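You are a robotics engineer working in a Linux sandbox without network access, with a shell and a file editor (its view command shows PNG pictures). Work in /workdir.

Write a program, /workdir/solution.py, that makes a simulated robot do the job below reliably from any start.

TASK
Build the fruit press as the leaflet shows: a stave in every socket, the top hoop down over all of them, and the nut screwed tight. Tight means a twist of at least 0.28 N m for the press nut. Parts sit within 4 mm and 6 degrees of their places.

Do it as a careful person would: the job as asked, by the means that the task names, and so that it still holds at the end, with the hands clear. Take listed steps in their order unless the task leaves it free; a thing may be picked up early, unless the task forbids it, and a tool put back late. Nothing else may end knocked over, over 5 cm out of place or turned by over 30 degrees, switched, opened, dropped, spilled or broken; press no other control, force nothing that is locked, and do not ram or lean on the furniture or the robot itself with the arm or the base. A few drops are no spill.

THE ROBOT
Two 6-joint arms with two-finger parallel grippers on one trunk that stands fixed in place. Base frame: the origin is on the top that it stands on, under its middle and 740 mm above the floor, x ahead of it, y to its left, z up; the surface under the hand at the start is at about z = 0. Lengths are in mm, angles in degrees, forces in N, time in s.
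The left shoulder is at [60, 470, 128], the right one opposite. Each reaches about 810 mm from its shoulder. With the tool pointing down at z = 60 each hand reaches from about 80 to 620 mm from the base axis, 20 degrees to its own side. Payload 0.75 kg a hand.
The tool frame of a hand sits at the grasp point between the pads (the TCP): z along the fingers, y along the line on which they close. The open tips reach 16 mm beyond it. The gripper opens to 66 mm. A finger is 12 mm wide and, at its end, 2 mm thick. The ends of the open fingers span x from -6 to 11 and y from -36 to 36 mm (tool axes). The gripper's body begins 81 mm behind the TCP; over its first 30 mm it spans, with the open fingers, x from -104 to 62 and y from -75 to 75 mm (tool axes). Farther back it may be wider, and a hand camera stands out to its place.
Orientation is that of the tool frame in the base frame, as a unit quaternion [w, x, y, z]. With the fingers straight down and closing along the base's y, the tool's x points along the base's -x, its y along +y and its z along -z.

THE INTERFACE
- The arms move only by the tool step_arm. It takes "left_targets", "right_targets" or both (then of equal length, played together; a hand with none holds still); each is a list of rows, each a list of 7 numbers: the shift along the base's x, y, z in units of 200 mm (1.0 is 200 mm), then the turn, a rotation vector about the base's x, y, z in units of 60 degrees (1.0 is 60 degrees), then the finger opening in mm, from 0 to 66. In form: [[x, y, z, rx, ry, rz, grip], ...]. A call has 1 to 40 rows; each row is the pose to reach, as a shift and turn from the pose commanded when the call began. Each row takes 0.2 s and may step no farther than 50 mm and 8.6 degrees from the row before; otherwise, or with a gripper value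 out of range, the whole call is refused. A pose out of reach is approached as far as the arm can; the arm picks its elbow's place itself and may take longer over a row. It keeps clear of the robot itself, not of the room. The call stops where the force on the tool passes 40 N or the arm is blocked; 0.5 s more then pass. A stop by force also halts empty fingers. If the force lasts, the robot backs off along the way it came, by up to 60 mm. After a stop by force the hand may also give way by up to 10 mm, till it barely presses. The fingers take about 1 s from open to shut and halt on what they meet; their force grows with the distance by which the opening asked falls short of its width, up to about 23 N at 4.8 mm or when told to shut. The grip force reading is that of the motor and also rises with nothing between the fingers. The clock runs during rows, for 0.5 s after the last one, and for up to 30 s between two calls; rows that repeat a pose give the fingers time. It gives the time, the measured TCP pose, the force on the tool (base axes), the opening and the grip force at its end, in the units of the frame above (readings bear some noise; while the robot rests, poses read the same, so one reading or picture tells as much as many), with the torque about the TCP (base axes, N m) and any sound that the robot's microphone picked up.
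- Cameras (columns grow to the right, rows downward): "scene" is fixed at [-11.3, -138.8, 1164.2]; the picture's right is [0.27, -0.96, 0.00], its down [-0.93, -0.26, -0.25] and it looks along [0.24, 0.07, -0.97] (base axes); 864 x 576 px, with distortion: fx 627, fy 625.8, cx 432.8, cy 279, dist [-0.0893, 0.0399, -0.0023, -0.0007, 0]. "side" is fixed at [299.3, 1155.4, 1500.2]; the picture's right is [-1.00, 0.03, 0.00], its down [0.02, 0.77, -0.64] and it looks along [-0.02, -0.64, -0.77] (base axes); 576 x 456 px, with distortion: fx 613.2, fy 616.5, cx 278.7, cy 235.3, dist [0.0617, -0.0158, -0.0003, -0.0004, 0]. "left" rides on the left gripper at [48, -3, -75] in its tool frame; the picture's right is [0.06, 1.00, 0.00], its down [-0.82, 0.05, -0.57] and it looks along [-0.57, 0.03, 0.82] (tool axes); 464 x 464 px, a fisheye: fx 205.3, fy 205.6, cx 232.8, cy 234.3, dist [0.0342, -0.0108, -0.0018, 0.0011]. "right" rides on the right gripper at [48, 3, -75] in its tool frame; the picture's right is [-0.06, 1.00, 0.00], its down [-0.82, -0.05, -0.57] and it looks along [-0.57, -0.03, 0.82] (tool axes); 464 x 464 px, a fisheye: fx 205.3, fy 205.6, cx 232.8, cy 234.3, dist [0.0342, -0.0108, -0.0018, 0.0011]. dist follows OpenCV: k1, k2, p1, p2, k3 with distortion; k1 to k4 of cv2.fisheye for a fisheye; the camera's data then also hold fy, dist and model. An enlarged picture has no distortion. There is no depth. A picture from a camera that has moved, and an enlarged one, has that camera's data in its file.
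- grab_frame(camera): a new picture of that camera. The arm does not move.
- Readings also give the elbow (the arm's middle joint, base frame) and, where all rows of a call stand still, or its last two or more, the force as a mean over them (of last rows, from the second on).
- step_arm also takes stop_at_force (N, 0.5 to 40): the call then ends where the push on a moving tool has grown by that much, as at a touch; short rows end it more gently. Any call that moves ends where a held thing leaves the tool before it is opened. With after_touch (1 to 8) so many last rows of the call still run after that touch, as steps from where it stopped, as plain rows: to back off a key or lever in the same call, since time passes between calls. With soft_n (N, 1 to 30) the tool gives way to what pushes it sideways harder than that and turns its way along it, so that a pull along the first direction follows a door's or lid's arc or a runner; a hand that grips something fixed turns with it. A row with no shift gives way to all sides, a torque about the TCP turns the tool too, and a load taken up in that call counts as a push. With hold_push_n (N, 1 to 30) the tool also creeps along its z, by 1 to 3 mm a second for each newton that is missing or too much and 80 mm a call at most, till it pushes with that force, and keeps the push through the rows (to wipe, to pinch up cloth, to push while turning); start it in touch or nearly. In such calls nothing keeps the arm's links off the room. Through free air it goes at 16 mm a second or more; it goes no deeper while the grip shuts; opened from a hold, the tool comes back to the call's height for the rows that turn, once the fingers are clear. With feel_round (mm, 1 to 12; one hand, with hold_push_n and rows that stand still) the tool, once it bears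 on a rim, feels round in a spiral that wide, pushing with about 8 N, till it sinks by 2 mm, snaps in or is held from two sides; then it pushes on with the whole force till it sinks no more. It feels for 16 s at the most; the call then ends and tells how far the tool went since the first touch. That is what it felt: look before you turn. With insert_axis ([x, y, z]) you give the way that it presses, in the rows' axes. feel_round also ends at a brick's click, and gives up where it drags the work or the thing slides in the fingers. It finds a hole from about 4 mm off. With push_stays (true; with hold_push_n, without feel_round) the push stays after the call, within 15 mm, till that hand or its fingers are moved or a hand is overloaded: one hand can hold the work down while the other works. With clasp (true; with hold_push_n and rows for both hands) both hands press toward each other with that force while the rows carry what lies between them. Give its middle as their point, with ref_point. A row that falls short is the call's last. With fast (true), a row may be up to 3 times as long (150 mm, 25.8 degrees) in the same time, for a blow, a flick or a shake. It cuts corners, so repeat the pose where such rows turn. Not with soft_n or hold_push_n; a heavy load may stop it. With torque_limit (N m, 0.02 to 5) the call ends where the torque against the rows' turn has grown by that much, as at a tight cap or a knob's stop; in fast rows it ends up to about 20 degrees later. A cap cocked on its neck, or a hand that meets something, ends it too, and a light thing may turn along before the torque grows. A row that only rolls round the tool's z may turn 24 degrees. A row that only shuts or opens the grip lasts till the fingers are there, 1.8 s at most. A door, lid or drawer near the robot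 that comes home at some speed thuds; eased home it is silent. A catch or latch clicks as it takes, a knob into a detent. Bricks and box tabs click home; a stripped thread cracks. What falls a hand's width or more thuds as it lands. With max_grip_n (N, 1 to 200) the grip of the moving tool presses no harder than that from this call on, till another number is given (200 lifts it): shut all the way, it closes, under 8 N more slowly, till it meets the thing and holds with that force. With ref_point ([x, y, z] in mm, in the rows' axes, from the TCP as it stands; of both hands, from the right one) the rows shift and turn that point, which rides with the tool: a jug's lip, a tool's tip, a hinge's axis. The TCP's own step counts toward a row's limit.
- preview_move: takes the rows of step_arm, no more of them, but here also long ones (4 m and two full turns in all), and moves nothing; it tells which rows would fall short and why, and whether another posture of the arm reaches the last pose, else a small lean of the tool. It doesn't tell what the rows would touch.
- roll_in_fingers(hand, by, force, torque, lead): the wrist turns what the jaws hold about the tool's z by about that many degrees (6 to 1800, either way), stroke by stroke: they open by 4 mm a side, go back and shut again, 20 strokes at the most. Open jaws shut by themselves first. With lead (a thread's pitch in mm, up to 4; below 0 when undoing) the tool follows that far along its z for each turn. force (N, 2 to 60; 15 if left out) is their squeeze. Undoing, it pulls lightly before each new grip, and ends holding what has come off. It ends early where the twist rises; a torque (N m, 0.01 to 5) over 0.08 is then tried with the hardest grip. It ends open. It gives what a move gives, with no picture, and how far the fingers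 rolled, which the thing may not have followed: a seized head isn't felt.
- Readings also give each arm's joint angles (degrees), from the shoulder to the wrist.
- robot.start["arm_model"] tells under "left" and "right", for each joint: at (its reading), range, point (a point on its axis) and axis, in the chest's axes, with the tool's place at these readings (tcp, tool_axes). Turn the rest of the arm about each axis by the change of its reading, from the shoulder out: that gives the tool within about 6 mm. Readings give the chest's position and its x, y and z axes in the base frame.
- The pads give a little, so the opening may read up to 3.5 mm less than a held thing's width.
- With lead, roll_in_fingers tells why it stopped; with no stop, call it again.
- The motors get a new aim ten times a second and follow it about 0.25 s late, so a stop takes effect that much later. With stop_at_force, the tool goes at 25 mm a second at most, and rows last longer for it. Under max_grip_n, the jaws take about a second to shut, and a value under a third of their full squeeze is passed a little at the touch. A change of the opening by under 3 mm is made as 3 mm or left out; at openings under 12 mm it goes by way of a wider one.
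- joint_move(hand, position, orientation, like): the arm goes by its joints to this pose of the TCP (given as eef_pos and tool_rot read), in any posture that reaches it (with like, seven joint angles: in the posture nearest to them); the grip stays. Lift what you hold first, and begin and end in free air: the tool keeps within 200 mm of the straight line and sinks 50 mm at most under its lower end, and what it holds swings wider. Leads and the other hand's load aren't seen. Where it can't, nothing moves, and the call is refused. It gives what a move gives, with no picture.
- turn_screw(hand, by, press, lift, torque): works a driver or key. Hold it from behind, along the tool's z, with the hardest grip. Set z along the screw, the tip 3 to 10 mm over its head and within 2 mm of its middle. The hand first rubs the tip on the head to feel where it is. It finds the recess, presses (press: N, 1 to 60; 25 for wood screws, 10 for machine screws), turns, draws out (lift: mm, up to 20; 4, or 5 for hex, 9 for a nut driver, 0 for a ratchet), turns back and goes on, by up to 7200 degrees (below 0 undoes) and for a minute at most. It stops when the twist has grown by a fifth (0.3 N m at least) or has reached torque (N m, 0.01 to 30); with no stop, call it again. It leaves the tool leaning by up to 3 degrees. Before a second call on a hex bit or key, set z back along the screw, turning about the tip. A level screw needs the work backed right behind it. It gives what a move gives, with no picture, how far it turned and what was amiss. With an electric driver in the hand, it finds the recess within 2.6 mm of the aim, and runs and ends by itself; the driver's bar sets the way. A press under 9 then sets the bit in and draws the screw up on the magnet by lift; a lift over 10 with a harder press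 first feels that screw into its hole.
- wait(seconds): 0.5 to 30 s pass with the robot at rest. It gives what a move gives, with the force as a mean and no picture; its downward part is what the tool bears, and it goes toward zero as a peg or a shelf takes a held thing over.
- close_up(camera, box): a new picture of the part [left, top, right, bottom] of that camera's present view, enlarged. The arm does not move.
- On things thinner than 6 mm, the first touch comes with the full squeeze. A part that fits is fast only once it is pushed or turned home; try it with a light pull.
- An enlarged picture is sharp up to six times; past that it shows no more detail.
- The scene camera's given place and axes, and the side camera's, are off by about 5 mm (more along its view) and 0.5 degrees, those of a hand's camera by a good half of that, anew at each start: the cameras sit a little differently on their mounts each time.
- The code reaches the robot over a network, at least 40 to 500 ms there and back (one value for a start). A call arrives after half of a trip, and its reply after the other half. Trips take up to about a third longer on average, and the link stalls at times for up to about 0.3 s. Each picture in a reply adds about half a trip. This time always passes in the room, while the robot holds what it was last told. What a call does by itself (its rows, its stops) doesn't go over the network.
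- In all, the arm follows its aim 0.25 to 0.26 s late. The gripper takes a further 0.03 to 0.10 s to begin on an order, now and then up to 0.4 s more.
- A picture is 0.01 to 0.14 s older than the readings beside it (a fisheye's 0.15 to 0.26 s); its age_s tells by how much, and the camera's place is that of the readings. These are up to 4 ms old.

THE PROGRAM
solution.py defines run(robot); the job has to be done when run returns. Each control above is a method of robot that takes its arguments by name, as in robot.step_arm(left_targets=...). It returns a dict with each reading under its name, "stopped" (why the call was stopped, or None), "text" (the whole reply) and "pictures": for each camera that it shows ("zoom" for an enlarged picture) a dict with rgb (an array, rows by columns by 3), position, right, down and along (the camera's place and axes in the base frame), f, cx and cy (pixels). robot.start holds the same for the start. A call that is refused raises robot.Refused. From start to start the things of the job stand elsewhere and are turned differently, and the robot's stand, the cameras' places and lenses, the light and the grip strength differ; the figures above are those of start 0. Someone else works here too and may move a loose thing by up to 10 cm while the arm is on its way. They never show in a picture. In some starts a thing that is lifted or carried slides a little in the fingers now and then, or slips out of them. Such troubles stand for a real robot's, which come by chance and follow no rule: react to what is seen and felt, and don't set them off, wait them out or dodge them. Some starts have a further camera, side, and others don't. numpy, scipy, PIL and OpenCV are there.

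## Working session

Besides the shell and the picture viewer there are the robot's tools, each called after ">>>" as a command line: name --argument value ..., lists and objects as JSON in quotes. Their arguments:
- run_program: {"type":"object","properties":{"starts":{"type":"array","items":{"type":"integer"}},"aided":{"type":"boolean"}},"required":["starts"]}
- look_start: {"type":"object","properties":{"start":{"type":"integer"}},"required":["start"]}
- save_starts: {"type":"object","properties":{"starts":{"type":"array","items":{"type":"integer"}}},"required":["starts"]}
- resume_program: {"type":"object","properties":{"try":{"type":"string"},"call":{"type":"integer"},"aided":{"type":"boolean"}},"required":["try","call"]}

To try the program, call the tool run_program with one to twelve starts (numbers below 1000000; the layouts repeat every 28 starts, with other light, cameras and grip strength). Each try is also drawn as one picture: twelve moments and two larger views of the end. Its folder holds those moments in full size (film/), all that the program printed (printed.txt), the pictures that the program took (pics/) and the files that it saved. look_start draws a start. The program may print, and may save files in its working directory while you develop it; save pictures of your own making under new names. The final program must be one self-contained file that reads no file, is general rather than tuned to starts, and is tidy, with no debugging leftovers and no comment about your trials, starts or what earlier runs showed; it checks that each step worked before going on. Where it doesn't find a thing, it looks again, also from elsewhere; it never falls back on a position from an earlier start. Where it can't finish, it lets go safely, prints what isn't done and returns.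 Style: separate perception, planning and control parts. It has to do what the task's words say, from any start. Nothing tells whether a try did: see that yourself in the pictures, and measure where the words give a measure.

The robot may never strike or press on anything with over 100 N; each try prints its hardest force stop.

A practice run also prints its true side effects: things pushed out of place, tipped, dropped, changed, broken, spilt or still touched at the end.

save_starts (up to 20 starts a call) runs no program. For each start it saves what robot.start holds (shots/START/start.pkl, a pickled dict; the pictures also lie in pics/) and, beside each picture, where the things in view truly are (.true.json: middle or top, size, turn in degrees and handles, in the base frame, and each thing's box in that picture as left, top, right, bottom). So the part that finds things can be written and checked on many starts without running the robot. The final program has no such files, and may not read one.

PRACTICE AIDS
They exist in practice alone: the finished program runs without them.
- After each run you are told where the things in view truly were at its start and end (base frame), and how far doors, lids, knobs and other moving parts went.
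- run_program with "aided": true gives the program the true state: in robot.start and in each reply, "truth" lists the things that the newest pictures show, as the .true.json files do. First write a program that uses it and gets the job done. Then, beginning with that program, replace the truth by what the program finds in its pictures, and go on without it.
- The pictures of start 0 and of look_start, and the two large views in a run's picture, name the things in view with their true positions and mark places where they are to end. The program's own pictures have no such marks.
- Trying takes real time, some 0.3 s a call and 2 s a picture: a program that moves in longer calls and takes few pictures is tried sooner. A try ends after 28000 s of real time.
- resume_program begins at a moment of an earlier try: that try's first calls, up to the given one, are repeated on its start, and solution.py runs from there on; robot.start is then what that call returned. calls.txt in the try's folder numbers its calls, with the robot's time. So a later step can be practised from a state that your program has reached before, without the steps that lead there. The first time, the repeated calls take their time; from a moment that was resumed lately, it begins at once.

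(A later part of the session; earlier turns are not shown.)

```bash
cd /workdir; cat src/70_job*; cat dev/hooks.py
```

```text
# =============================================================================
# Control: taking and leaving parts
# =============================================================================

class Handler(Rig):
    """Carries out moves, and checks each part of them."""

    def approach(self, arm, thing, G, opening):
        """Brings the tool down to the pose G in a thing's frame."""
        planned = thing.pose @ G
        self.hover(arm, shifted(planned, UP * 50), PAD)
        arm.grip(opening)
        if thing.seat and thing.seat.base.kind is EMPTY_RACK:
            self.locate(arm, thing.seat.base, 0.5, 8)
        self.locate(arm, thing, 1.5 if thing.handled else 0.5, 2.5 if thing.seat else 8)
        if differs(planned, thing.pose @ G, 10, 16):
            raise Setback(f"the {thing.kind.name} has moved")
        arm.slide(shifted(thing.pose @ G, UP * 22), 14, rest=0)
        arm.slide(shifted(thing.pose @ G, UP * 2), 7)
        self.locate(arm, thing, 0.5, 1.5, 1.5)
        if differs(arm.tool, thing.pose @ G, 8, 10):
            raise Setback(f"the fingers did not get down to the {thing.kind.name}")
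        arm.trim(thing.pose @ G, PAD, 1.4, 1.5, 2)

    def shove(self, shove):
        arm = shove.arm
        self.approach(arm, shove.thing, shove.G, 0)
        self.world.lose(shove.thing)
        arm.slide(shifted(arm.tool, shove.shift), 4, free=False)
        arm.slide(shifted(arm.tool, UP * 15 - unit(shove.shift) * 8), free=False)
        arm.slide(shifted(arm.tool, UP * 35))

    @staticmethod
    def is_holding(arm):
        return -4.5 < arm.width - arm.grasp.width < 3.5

    def take(self, move):
        arm, thing, grasp = move.arm, move.thing, move.grasp
        turn_over = inverse(thing.pose) @ move.take.pose
        self.approach(arm, thing, turn_over @ grasp.tool, grasp.gape)
        arm.grasp, arm.in_hand = grasp, inverse(arm.tool) @ thing.pose @ turn_over
        arm.in_hand[1, 3] -= carry(arm.in_hand, carry(grasp.tool, PAD))[1]
        arm.grip(0)
        thing.handled = True
        if not self.is_holding(arm):
            arm.grip(grasp.gape)
            raise Setback(f"the {thing.kind.name} was missed")
        is_loose = not thing.seat
        self.world.lose(thing)
        arm.load = thing
        if is_loose and (shift := way_out(self.world, arm)).any():
            arm.slide(shifted(arm.tool, shift + UP * 4), 5, free=False)
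        arm.slide(shifted(arm.tool, UP * 32), 6)
        self.see_load(arm)

    def stance_as_held(self, arm, seat, T):
        """The stance for leaving the load at the pose T of a seat, as it now sits in the fingers."""
        stance = leaving(arm, seat, inverse(arm.in_hand), arm.grasp.release, self.world.obstacles(), [T])
        if stance.cost == np.inf:
            raise Setback(f"the {seat.kind.name} has slid in the fingers")
        return stance

    @staticmethod
    def peck(arm, seat, T):
        """Lines the load up just over its entry and lowers it by the shoulder alone, which keeps it in line."""
        entry, point = T[2, 3] + seat.depth, arm.in_hand[:3, 3]
        q = arm.calibration.joints(arm.tool_for(T, entry))
        if q is None:
            raise Setback("a pose is out of reach")
        way = arm.linkage.jacobian(q, carry(arm.linkage.tool(q), point))[3:, 1]
        down = np.eye(6)[1] / -way[2]
        ready = arm.calibration.tool(q - 6.5 * down)
        arm.slide(ready, free=False)
        arm.trim(ready, point, 0.4 if seat.on_spindle else 0.7, 3, 1.2, unit(way))
        depth = arm.load_pose[2, 3] - max(entry - 11, T[2, 3])
        arm.follow([arm.q + down * depth * share for share in (0.25, 0.5, 0.75, 1)], free=False)
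        return seat.depth < 8 or arm.load_pose[2, 3] < entry - 5

    def insert(self, arm, seat, stance):
        """Gets the load past the seat's entry, trying round the place where that is seen.  Gives the stance as it is then."""
        turn_over = inverse(seat.pose) @ stance.pose
        entry = seat.pose[2, 3] + seat.depth
        for ring in np.array([1, -1, 1.6]) * (1.3 if seat.on_spindle else 2.0):
            if seat.on_spindle:
                above = vantage(self.world, arm, arm.tool_for(seat.pose @ turn_over, entry + 26))
            else:
                above = arm.tool_for(seat.pose @ turn_over, entry + (30 if seat.kind is STAVE else 20))
            self.hover(arm, above, arm.in_hand[:3, 3])
            self.see_load(arm)
            if seat.base is not self.world.press:
                self.locate(arm, seat.base, 0.5, 4)
            elif not self.see_press(arm):
                raise Setback("the press is not seen")
            stance = Stance(stance.cost, seat.pose @ turn_over, stance.drop)
            arm.slide(arm.tool_for(stance.pose, entry + (24 if seat.kind is STAVE else 16)), 15)
            for offset in [np.zeros(3), *circle(ring, 0, 3)]:
                if differs(arm.grasp.tool, inverse(arm.in_hand), 4, 4):
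                    stance = self.stance_as_held(arm, seat, stance.pose)
                if self.peck(arm, seat, shifted(stance.pose, offset)):
                    return stance
                arm.slide(shifted(arm.tool, UP * 10), free=False)
                self.see_load(arm)
        raise Setback(f"the {seat.kind.name} does not go in")

    def release(self, arm, T, seat=None):
        """Opens the fingers, takes the part to be at the pose T and lifts the hand off it."""
        thing, arm.load = arm.load, None
        thing.pose, thing.seat = T, seat
        arm.grip(arm.grasp.release)
        arm.slide(shifted(arm.tool, UP * 24), 6)

    def leave(self, arm, seat, stance):
        """Leaves the load at a seat and sees how it sits."""
        thing = arm.load
        if seat.base:
            stance = self.insert(arm, seat, stance)
        else:
            self.hover(arm, arm.tool_for(stance.pose, 25), arm.in_hand[:3, 3])
        height = stance.pose[2, 3] + (stance.drop or (-1.5 if seat.base else -3))
        arm.slide(arm.tool_for(stance.pose, height), 8, free=False)
        if not self.is_holding(arm):
            raise Setback(f"the {thing.kind.name} has slipped out of the fingers")
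        if seat.base and arm.load_pose[2, 3] > height + 12:
            raise Setback(f"the {thing.kind.name} sticks on its way down")
        self.release(arm, stance.pose, seat if seat.base else None)
        self.locate(arm, thing, 1.5, 1.5 if seat.base else 4, 5)

    def put_down(self, arm):
        """Frees the hand of its load: at a spare seat if it can, else on the table, else where it is."""
        thing, world = arm.load, self.world
        arm.grip(0)
        thing.last_pose, place = arm.load_pose, arm.load_pose[:3, 3]
        seats = [seat for seat in world.vacant(STAVE) if thing.kind is STAVE and seat.base is not world.press]
        seats = sorted(seats, key=lambda seat: norm(seat.pose[:3, 3] - place))[:4]
        seats += table_seats(world, thing, lambda spot: -abs(norm((spot - arm.linkage.shoulder)[:2]) - 380) - norm(spot - place) / 3)
        for seat in seats:
            if not arm.load or not self.is_holding(arm):
                break
            stance = leaving(arm, seat, inverse(arm.in_hand), arm.grasp.release, world.obstacles())
            if stance.cost < np.inf:
                with contextlib.suppress(Setback):
                    self.leave(arm, seat, stance)
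        if arm.load:
            thing.last_pose, arm.load = arm.load_pose, None
            arm.grip(arm.grasp.release)

    def free_hands(self):
        for arm in self.arms:
            if arm.load:
                self.put_down(arm)


# =============================================================================
# Control: the job
# =============================================================================

TIGHT = 0.7


class Builder(Handler):
    """Works through the leaflet's steps."""

    def __init__(self, robot):
        super().__init__(robot)
        self.doubts, self.is_tight = [], False

    def inspect(self, seat):
        """Looks from above at a part that is at a seat, to see whether it sits properly."""
        thing, arm = self.world.occupant(seat), self.nearest(seat.pose[:3, 3])
        self.travel(arm, overlook(arm, seat.pose[:3, 3] * (1, 1, 0) + UP * 45, 10))
        arm.grip(66)
        self.see_press(arm)
        self.locate(arm, thing, 1.5, 2, 5)
        thing.fitted = seat.misfit(thing.pose) < 1

    def advance(self, seat):
        """Takes the next step toward filling a seat."""
        world = self.world
        self.find(world.missing(seat.kind, *((RACK, EMPTY_RACK) if seat.kind is STAVE else ())))
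        if world.occupant(seat):
            self.inspect(seat)
            if world.filled(seat):
                return
        move = next_move(world, seat)
        if isinstance(move, Shove):
            return self.shove(move)
        try:
            self.take(move)
            self.leave(move.arm, move.seat, move.leave)
        except Setback:
            if move.arm.load or move.thing.pose is not None:
                world.mishaps[move.arm, move.grasp] += 1
            raise
        move.thing.fitted = move.seat is seat and seat.misfit(move.thing.pose) < 1

    def persist(self, action, is_done, tries):
        """Repeats an action till it has done its work.  After a setback it frees the hands and looks the table over."""
        for _ in range(tries):
            try:
                action()
            except Setback as setback:
                print(f"Setback: {setback}")
                self.free_hands()
                with contextlib.suppress(Setback):
                    self.review()
            if is_done():
                return True
        return False

    def fill(self, seat):
        """Fills a seat.  A part that is in but won't sit quite properly is left so, and noted."""
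        if not self.persist(lambda: self.advance(seat), lambda: self.world.filled(seat), 9):
            thing = self.world.occupant(seat)
            if not thing or not seat.holds(thing.pose):
                raise Setback(f"the {seat.kind.name} could not be fitted")
            thing.fitted = True
            self.doubts.append(f"a {seat.kind.name} does not seem to sit properly")

    def see_nut(self, arm, nut):
        starts = [nut.pose @ upright(0, 0, 0, yaw) for yaw in (0, 25, -25, 50, -50, 75, -75)]
        T = self.see(arm, NUT.shape, starts, (2, 2, 6, 2, 2, 2), [(PRESS.shape, self.world.press.pose)])
        if T is None:
            raise Setback("the press nut is not seen on the spindle")
        nut.pose = flat(T, T[2, 3])

    def stroke(self, arm, nut):
        """Turns the nut by half a turn, with the open fingers against its wings.  True if it resists."""
        across = heading(arm.calibration.tool(spanner(arm, nut.pose, 42))[:3, 1])
        roll = wrap(across - yaw_of(nut.pose) - 35, 180) - 35
        arm.follow([spanner(arm, nut.pose, 42, roll)])
        arm.follow([spanner(arm, nut.pose, height, roll) for height in (34, 26, 19, 13)])
        resists = False
        if not arm.roll(110 - arm.q[5], torque_limit=0.15):
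            for _ in range(16):
                resists = arm.twist > TIGHT
                if resists or not arm.roll(2.0):
                    break
        nut.pose = upright(*nut.pose[:3, 3], heading(arm.tool[:3, 1]) - 32)
        arm.roll(arm.q[5] - arm.command[5] - 12)
        arm.follow([spanner(arm, nut.pose, height, arm.q[5]) for height in (19, 26, 34, 42)])
        return resists

    def tighten(self):
        """Screws the nut down till its twist rises, and sees that it has come down on the washer."""
        nut = self.world.occupant(self.world.steps[-1][0])
        arm = self.nearest(nut.pose[:3, 3])
        self.travel(arm, spanner(arm, nut.pose, 42))
        arm.grip(42)
        self.see_press(arm)
        self.see_nut(arm, nut)
        for _ in range(20):
            resists = self.stroke(arm, nut)
            self.see_nut(arm, nut)
            if resists:
                self.is_tight = nut.pose[2, 3] < NUT_SEAT + 5
                return

    def survey(self):
        self.find(self.world.missing(*STOCK))
        if self.world.press.pose is None:
            raise Setback("the press is not to be seen")
        for arm in self.arms:
            self.calibrate(arm)

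    def build(self):
        if not self.persist(self.survey, lambda: all(arm.calibration.is_made for arm in self.arms), 3):
            raise Setback("the arms could not take their bearings")
        for step in self.world.steps:
            while seats := [seat for seat in step if not self.world.filled(seat)]:
                self.fill(hardest(self.world, seats))
        self.persist(self.tighten, lambda: self.is_tight, 4)

    def withdraw(self):
        """Leaves both hands empty and clear of the work."""
        self.free_hands()
        for arm in self.arms * 2:
            with contextlib.suppress(Setback):
                self.park(arm)

    def undone(self):
        vacant = [f"a {seat.kind.name} is not fitted" for step in self.world.steps for seat in step if not self.world.filled(seat)]
        return vacant + self.doubts + ([] if self.is_tight else ["the press nut is not tight"])


def run(robot):
    builder = Builder(robot)
    try:
        builder.build()
    except Setback as setback:
        print(f"Stopped: {setback}")
    finally:
        builder.withdraw()
    print("\n".join(f"Not done: {item}" for item in builder.undone()) or "The press is built and its nut is tight.")
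import pickle, time, traceback, copy, io
np.set_printoptions(precision=1,suppress=True,linewidth=200)
LOG=[]; OUT=open('log.txt','w'); STATE=dict(calls=0,clock=0,b=None,quiet=0); MOVES=[]
def note(*a): print(*a,file=OUT,flush=True)
_G=globals()
_NAMES={id(k.shape):n for n,k in list(_G.items()) if isinstance(k,Kind) and n!='FEET'}; _NAMES[id(RIMS)]='RIMS'
for _i,(_k,_) in enumerate(FALLEN[STAVE]): _NAMES[id(_k.shape)]='FALLEN%d'%_i
def keep(name,view,**k):
    if not hasattr(view,'raw'): view.raw=cv2.imencode('.png',view.image.astype(np.uint8),[cv2.IMWRITE_PNG_COMPRESSION,1])[1]
    LOG.append(dict(name=name,png=view.raw,camera=view.camera.copy(),focal=view.focal,centre=view.centre,lens=view.lens,distortion=view.distortion,call=STATE['calls'],**k))
_measure=measure
def measure(view,shape,start,spread,others=(),pivot=None,**k):
    f=_measure(view,shape,start,spread,others,pivot,**k)
    if not STATE['quiet']:
        n=_NAMES.get(id(shape),'other'); px=visible_edges(view,shape,f.pose,others)[1]
        keep(n,view,pose=f.pose,start=start,spread=spread,px=px,support=f.support,pivot=pivot,others=[(_NAMES[id(s)],T) for s,T in others if id(s) in _NAMES],screens=[T for s,T in view.screens],width=STATE.get('width'))
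        note('    #%d %s %.2f n%d'%(len(LOG)-1,n,f.support,f.count),step_between(start,f.pose,start[:3,3] if pivot is None else pivot))
    return f
_candidates=candidates
def candidates(view,kind,*a,**k):
    STATE['quiet']+=1; t=time.process_time()
    try: r=_candidates(view,kind,*a,**k)
    finally: STATE['quiet']-=1
    keep('search '+kind.name,view); note('   #%d candidates %s'%(len(LOG)-1,kind.name),[tuple(np.r_[T[:2,3],yaw_of(T)].round().astype(int).tolist()) for T in r],'%.1fs'%(time.process_time()-t)); return r
class Spy:
    def __init__(s,r): s.r=r; s.start=r.start; s.Refused=r.Refused
    def __getattr__(s,n):
        def f(**k):
            STATE['calls']+=1; r=getattr(s.r,n)(**k); STATE['clock']=r.get('clock') or STATE['clock']
            if r.get('stopped') or 'sound' in r.get('text','') or 'out of reach' in r.get('text',''): note('    !',n,r.get('stopped'),'|',r['text'].split('chest axes')[-1][40:400].replace('\n',' '),r.get('sound'))
            return r
        return f
def where(arm):
    w=STATE['b'].world; T=arm.load_pose if arm.load else arm.tool; P=np.eye(4) if w.press.pose is None else w.press.pose
    return '%s %s lean %.1f w%.1f c%d t%.0f'%(arm.hand[0],carry(inverse(P),T[:3,3]),lean_of(T if arm.load else T@pose((0,0,0),FINGERS_DOWN)),arm.width,STATE['calls'],STATE['clock'])
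def spy(cls,name):
    g=getattr(cls,name); static=isinstance(cls.__dict__[name],staticmethod)
    def f(*a,**k):
        c=STATE['calls']; arm=next(x for x in a if isinstance(x,Arm))
        if name=='look': STATE['width']=arm.width; return g(*a,**k)
        r=g(*a,**k); extra=''
        if name in('trim','slide'): extra=step_between(arm.tool,a[1],carry(arm.tool,a[2] if name=='trim' else PAD))
        if name=='stroke': extra='twist %.2f'%STATE.pop('twist',0)
        if name=='see_load': extra=step_between(arm.grasp.tool,inverse(arm.in_hand),carry(arm.grasp.tool,PAD))
        if name=='see_nut': extra=np.r_[a[2].pose[:3,3],yaw_of(a[2].pose)]
        note('  %s%s %s +%d'%(name,'' if r is None else '=%s'%r,where(arm),STATE['calls']-c),extra); return r
    setattr(cls,name,staticmethod(f) if static else f)
for _n in('trim','slide','grip','look'): spy(Arm,_n)
spy(Rig,'go'); spy(Rig,'see_load'); spy(Handler,'peck'); spy(Builder,'stroke'); spy(Builder,'see_nut')
_roll=Arm.roll
def roll(self,*a,**k):
    r=_roll(self,*a,**k); STATE['twist']=max(STATE.get('twist',0),self.twist); return r
Arm.roll=roll
_follow=Arm.follow
def follow(self,path,*a,**k):
    q,u=self.q.copy(),self.command.copy(); r=_follow(self,path,*a,**k); MOVES.append((self.hand,len(path),k.get('free',True),q,u,path[-1],self.q.copy(),self.command.copy(),self.play.copy(),STATE['clock'])); return r
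Arm.follow=follow
_next=next_move
def next_move(world,seat):
    t=time.process_time(); m=_next(world,seat)
    if isinstance(m,Shove): note('SHOVE %s %s cost %.1f from %s by %s (%.1fs)'%(seat.kind.name,m.arm.hand,m.cost,m.thing.pose[:3,3],m.shift,time.process_time()-t)); return m
    note('MOVE %s %s grasp %d cost %.1f drop %g %s from %s to %s (%.1fs)'%(seat.kind.name,m.arm.hand,GRASPS[seat.kind].index(m.grasp),m.cost,m.leave.drop,'' if m.seat is seat else 'RELAY',m.thing.pose[:3,3],carry(inverse(world.press.pose),m.seat.pose[:3,3]),time.process_time()-t)); return m
_misfit=Seat.misfit
def misfit(self,T):
    r=_misfit(self,T); note('  MISFIT %s %.2f'%(self.kind.name,r),step_between(np.eye(4),inverse(self.pose)@T,np.zeros(3))); return r
Seat.misfit=misfit
_place=World.place
def place(self,thing,T):
    if thing.pose is None: note('  FOUND %s %s yaw %.0f lean %.0f'%(thing.kind.name,T[:3,3],yaw_of(T),lean_of(T)))
    return _place(self,thing,T)
World.place=place
def _setback(self,*a):
    Exception.__init__(self,*a); st=[f.name for f in traceback.extract_stack()[:-1] if f.name not in('f','<lambda>')]
    if 'column' not in st: note('SETBACK',*a,'c%d'%STATE['calls'],'/'.join(st[-5:]))
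Setback.__init__=_setback
def _registry():
    r={n:k for n,k in _G.items() if isinstance(k,(Kind,type)) and getattr(k,'__module__',None)==Kind.__module__}
    r.update({'%s/%d'%(k.name,i):g for k,gs in GRASPS.items() for i,g in enumerate(gs)}); return r
def dump(obj,path,robot):
    ids={id(v):n for n,v in _registry().items()}; ids[id(robot)]='robot'
    class P(pickle.Pickler):
        def persistent_id(s,o): return ids.get(id(o))
    with open(path,'wb') as f: P(f).dump(obj)
def checkpoint(b):
    note('CHECKPOINT call %d'%STATE['calls']); dump((b,STATE['calls']),'state_%d.pkl'%STATE['calls'],b.robot)
def restore(robot,path):
    reg=_registry(); reg['robot']=robot
    class U(pickle.Unpickler):
        def persistent_load(s,n): return reg[n]
    b,STATE['calls']=U(open(path,'rb')).load(); STATE['b']=b; return b
def _slim(self):
    d=dict(self.__dict__); d['image']=np.zeros((2,2,3),np.float32); d['fields']={}; d.pop('raw',None); return d
View.__getstate__=_slim
def _slim_arm(self):
    d=dict(self.__dict__); d['reply']={k:v for k,v in d['reply'].items() if k!='pictures'}; return d
Arm.__getstate__=_slim_arm
def _checked(name):
    g=getattr(Builder,name)
    def f(self,*a):
        try: checkpoint(self)
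        except Exception as e: note('no checkpoint',repr(e))
        return g(self,*a)
    setattr(Builder,name,f)
_checked('advance'); _checked('tighten')
_init=Builder.__init__
def init(self,robot): STATE['b']=self; _init(self,robot)
Builder.__init__=init
_run=run
def run(robot):
    robot=Spy(robot)
    try: _G.get('experiment',_run)(robot)
    except Exception: traceback.print_exc(file=OUT); print(traceback.format_exc(limit=-3))
    finally:
        note('END calls %d clock %.0f cpu %.0f'%(STATE['calls'],STATE['clock'],time.process_time())); pickle.dump(LOG,open('log.pkl','wb')); pickle.dump(MOVES,open('moves.pkl','wb'))
```

```bash
cd /workdir; cat dev/ed.py dev/build.py dev/sum.sh dev/dv.py dev/tplan.py dev/tsurvey.py dev/e_x.py; ls runs runs/016*/ | head -60
```

```text
def sub(p,*pairs):
    p='/workdir/'+p; s=open(p).read()
    for a,b in pairs:
        assert s.count(a)==1,(p,a,s.count(a))
        s=s.replace(a,b)
    open(p,'w').write(s)
def cut(p,a,b,new):
    p='/workdir/'+p; s=open(p).read(); i=s.index(a); j=s.index(b,i) if b else len(s); open(p,'w').write(s[:i]+new+s[j:])
import glob,sys
files=sorted(glob.glob('/workdir/src/*.py'))
txt='\n\n'.join(open(f).read() for f in files)
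open('/workdir/dev/lib.py','w').write(txt)
for f in sys.argv[1:]: txt+='\n\n'+open(f).read()
open('/workdir/solution.py','w').write(txt)
compile(txt,'solution.py','exec')
#!/bin/bash
for d in "$@"; do for r in /workdir/runs/$(printf %03d $d)_*; do echo "== $r"; grep -n 'SETBACK\|SHOVE\|RELAY\|END\|Error\|    !' $r/log.txt | grep -v 'torque' | cut -c1-200; 
awk '/^MOVE/{if(l)print l; l=NR":"$0; sub(/ from.*to /," ",l); sub(/\([0-9.]*s\)/,"",l); n=0} /peck=False/{l=l" x"} /peck=True/{l=l" ok"} /MISFIT/{s=$0; sub(/.*[a-z] /,"",s); l=l" | "s} END{print l}' $r/log.txt | tr -s ' ' | cut -c1-170; done; done
import sys; sys.path.insert(0,'/workdir/dev')
from fitgeo import *; import pickle,glob
def img(e): return e['image'] if 'image' in e else cv2.imdecode(e['png'],1)
def mkview(e):
    c=e['camera']; v=View(dict(right=c[:3,0],down=c[:3,1],along=c[:3,2],position=c[:3,3],rgb=img(e),f=e['focal'][0],fy=e['focal'][1],cx=e['centre'][0],cy=e['centre'][1],model=e['lens'],dist=e['distortion'])); return v
def getlog(n,start=None): return pickle.load(open(glob.glob('/workdir/runs/%03d_start%s/log.pkl'%(n,'*' if start is None else start))[0],'rb'))
def show(L,idx,cols=4,h=400,scale=1,dots=True):
    ims=[]
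    for i in idx:
        e=L[i]; im=cv2.resize(img(e),None,fx=scale,fy=scale,interpolation=cv2.INTER_CUBIC)
        if dots:
            for p in e.get('px',[]): cv2.circle(im,tuple(int(round(c*16)) for c in (p+.5)*scale-.5),10,(0,255,0),-1,cv2.LINE_AA,4)
        ims.append(im)
    sheet(ims,['%d %s %.2f'%(i,L[i]['name'],L[i].get('support',0)) for i in idx],cols=cols,h=h)
if __name__=='__main__':
    a=sys.argv[1].split(':'); L=getlog(int(a[0]),a[1] if len(a)>1 else None); idx=[int(x) for x in sys.argv[2:]]; show(L,idx,cols=min(4,len(idx)),h=400 if len(idx)>3 else 560,scale=1 if len(idx)>3 else 2)
from fitgeo import *; import pickle,json,glob,time
OUT={**pickle.load(open('/tmp/find_0.pkl','rb'))[2],**pickle.load(open('/tmp/find_14.pkl','rb'))[2]}
class FA:
    def __init__(s,hand,y,rng=None):
        s.hand=hand; s.linkage=Linkage([60,y,128]); s.calibration=Calibration(s.linkage,np.eye(4))
        if rng is not None: s.calibration.values[:6]+=rng.normal(size=6)*1.7
def mkworld(s,rng=None):
    tr=json.load(open(glob.glob('/workdir/shots/%d/pics/*scene*.true.json'%(s%28))[0]))['things']; s%=28
    w=World([FA('left',470,rng),FA('right',-470,rng)]); st=[t for t in tr if t['name']=='oak stave']; rk=[st[2],st[7]]
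    for th in list(w.things):
        k=th.kind; m=[t for t in tr if t['name']==k.name]
        if k is RACK: t=rk.pop()
        elif m: t=m[0]; tr.remove(t)
        else:
            T=flat(OUT[s,k.name][0][1]); w.place(th,upright(*T[:2,3]) if k is PRESS else T); continue
        w.place(th,upright(*t['centre'][:2],0,t['yaw']))
    return w
def tilt(g): G=g.tool; return '%s%d'%('w' if g.width==28 and g.gape<50 else '',round(np.sign(-G[2,0])*np.degrees(np.arccos(-G[2,2]))))
def do(w,seat):
    line=''
    for k in range(4):
        try: m=next_move(w,seat)
        except Setback as e: return line+' FAIL'
        if isinstance(m,Shove): line+=' SHOVE %s %s:%.0f'%(m.arm.hand[0],m.shift.round(),m.cost); m.thing.pose=shifted(m.thing.pose,m.shift-12*unit(m.shift)); continue
        line+=' %s%s:%.0f'%(m.arm.hand[0].upper(),tilt(m.grasp),m.cost)+('d%d'%m.leave.drop if m.leave.drop else ''); m.thing.pose=m.leave.pose; m.thing.seat=m.seat
        if m.seat is seat: m.thing.fitted=True; return line
    return line+' LOOP'
if __name__=='__main__':
  for s in map(int,sys.argv[1:]):
    w=mkworld(s,np.random.default_rng(s) if s>=28 else None); line='%2d'%s; t0=time.time()
    for step in w.steps:
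        line+=' |'+step[0].kind.name.split()[-1][:2]; left=list(step)
        while left:
            seat=hardest(w,left); left.remove(seat); line+=do(w,seat)+(',' if left else '')
    print(line,'%.0fs'%(time.time()-t0),flush=True)
from fitgeo import *; import pickle,json,glob,time
def fake_enlarge(view):
    def enlarge(points):
        l,t,r,b=view.box_round(points); k=view.size[0]/(r-l)
        v=View(dict(right=view.camera[:3,0],down=view.camera[:3,1],along=view.camera[:3,2],position=view.eye,rgb=view.image,f=view.focal[0]*k,cx=(view.centre[0]-l)*k,cy=(view.centre[1]-t)*k))
        k=min(k,2.0); v.focal=np.array([view.focal[0]*k]*2); v.centre=(view.centre-(l,t))*k; w,h=int((r-l)*k),int((b-t)*k); v.size=np.array([w,h])
        px=np.stack(np.meshgrid(np.arange(w),np.arange(h)),-1); v.image=view.sample(view.pixels(carry(v.camera,v.rays(px)*100)))
        return v
    return enlarge
class R:
    def __init__(s,st): s.start=st
for s in map(int,sys.argv[1:]):
    st=pickle.load(open('/workdir/shots/%d/start.pkl'%s,'rb')); rig=Rig(R(st)); v=View(st['pictures']['scene']); t0=time.time(); v.camera=misplacement(v,[a.linkage.shoulder for a in rig.arms])@v.camera
    tr=json.load(open(glob.glob('/workdir/shots/%d/pics/*scene*.true.json'%s)[0]))['things']; line='%2d'%s
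    for th in list(rig.world.things):
        rig.spot(th,v,fake_enlarge(v),TABLE)
        if th.pose is None: line+=' MISS:'+th.kind.name; continue
        m=[t for t in tr if t['name']==(th.kind.name if th.kind is not EMPTY_RACK else 'oak stave')]
        if m:
            d=min(norm(np.array(t['centre'][:2])-th.pose[:2,3]) for t in m)
            if d>6: line+=' WRONG:%s(%.0f)'%(th.kind.name,d)
        else: line+=' %s %s %.0f'%(th.kind.name,th.pose[:2,3].round(),yaw_of(th.pose))
    print(line,'%.0fs'%(time.time()-t0),flush=True)
def experiment(robot):
    def shot(tag):
        v=View(robot.grab_frame(camera='scene')['pictures']['scene'])
        r=robot.close_up(camera='scene',box=v.box_round(np.array([[200,-80,40],[320,40,150],[200,40,40],[320,-80,150.]])))
        keep(tag,View(r['pictures']['zoom']))
        r=robot.grab_frame(camera='left'); keep(tag,View(r['pictures']['left']))
        for t in r['truth']:
            if t['name']!='press block': print(tag,{k:v for k,v in t.items() if k!='box'})
        r=robot.close_up(camera='left',box=[180,0,320,140]); keep(tag,View(r['pictures']['zoom']))
        print(r['text'][:600])
    shot('ready')
runs:
003_start0
004_start0
005_start0
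006_start0
006_start1
007_start0
008_start0
009_start0
010_start0
011_start0
012_start0
013_start0
014_start2
015_start2
016_start6
016_start9

runs/016_start6/:
calls.txt
film
film.png
log.pkl
log.txt
moves.pkl
pics
printed.txt
solution.py
state_114.pkl
state_135.pkl
state_162.pkl
state_189.pkl
state_212.pkl
state_235.pkl
state_40.pkl
state_67.pkl
state_93.pkl

runs/016_start9/:
calls.txt
film
film.png
log.pkl
log.txt
moves.pkl
pics
printed.txt
solution.py
state_115.pkl
state_142.pkl
state_170.pkl
state_194.pkl
state_243.pkl
state_256.pkl
state_282.pkl
state_324.pkl
state_351.pkl
state_374.pkl
state_396.pkl
state_40.pkl
```

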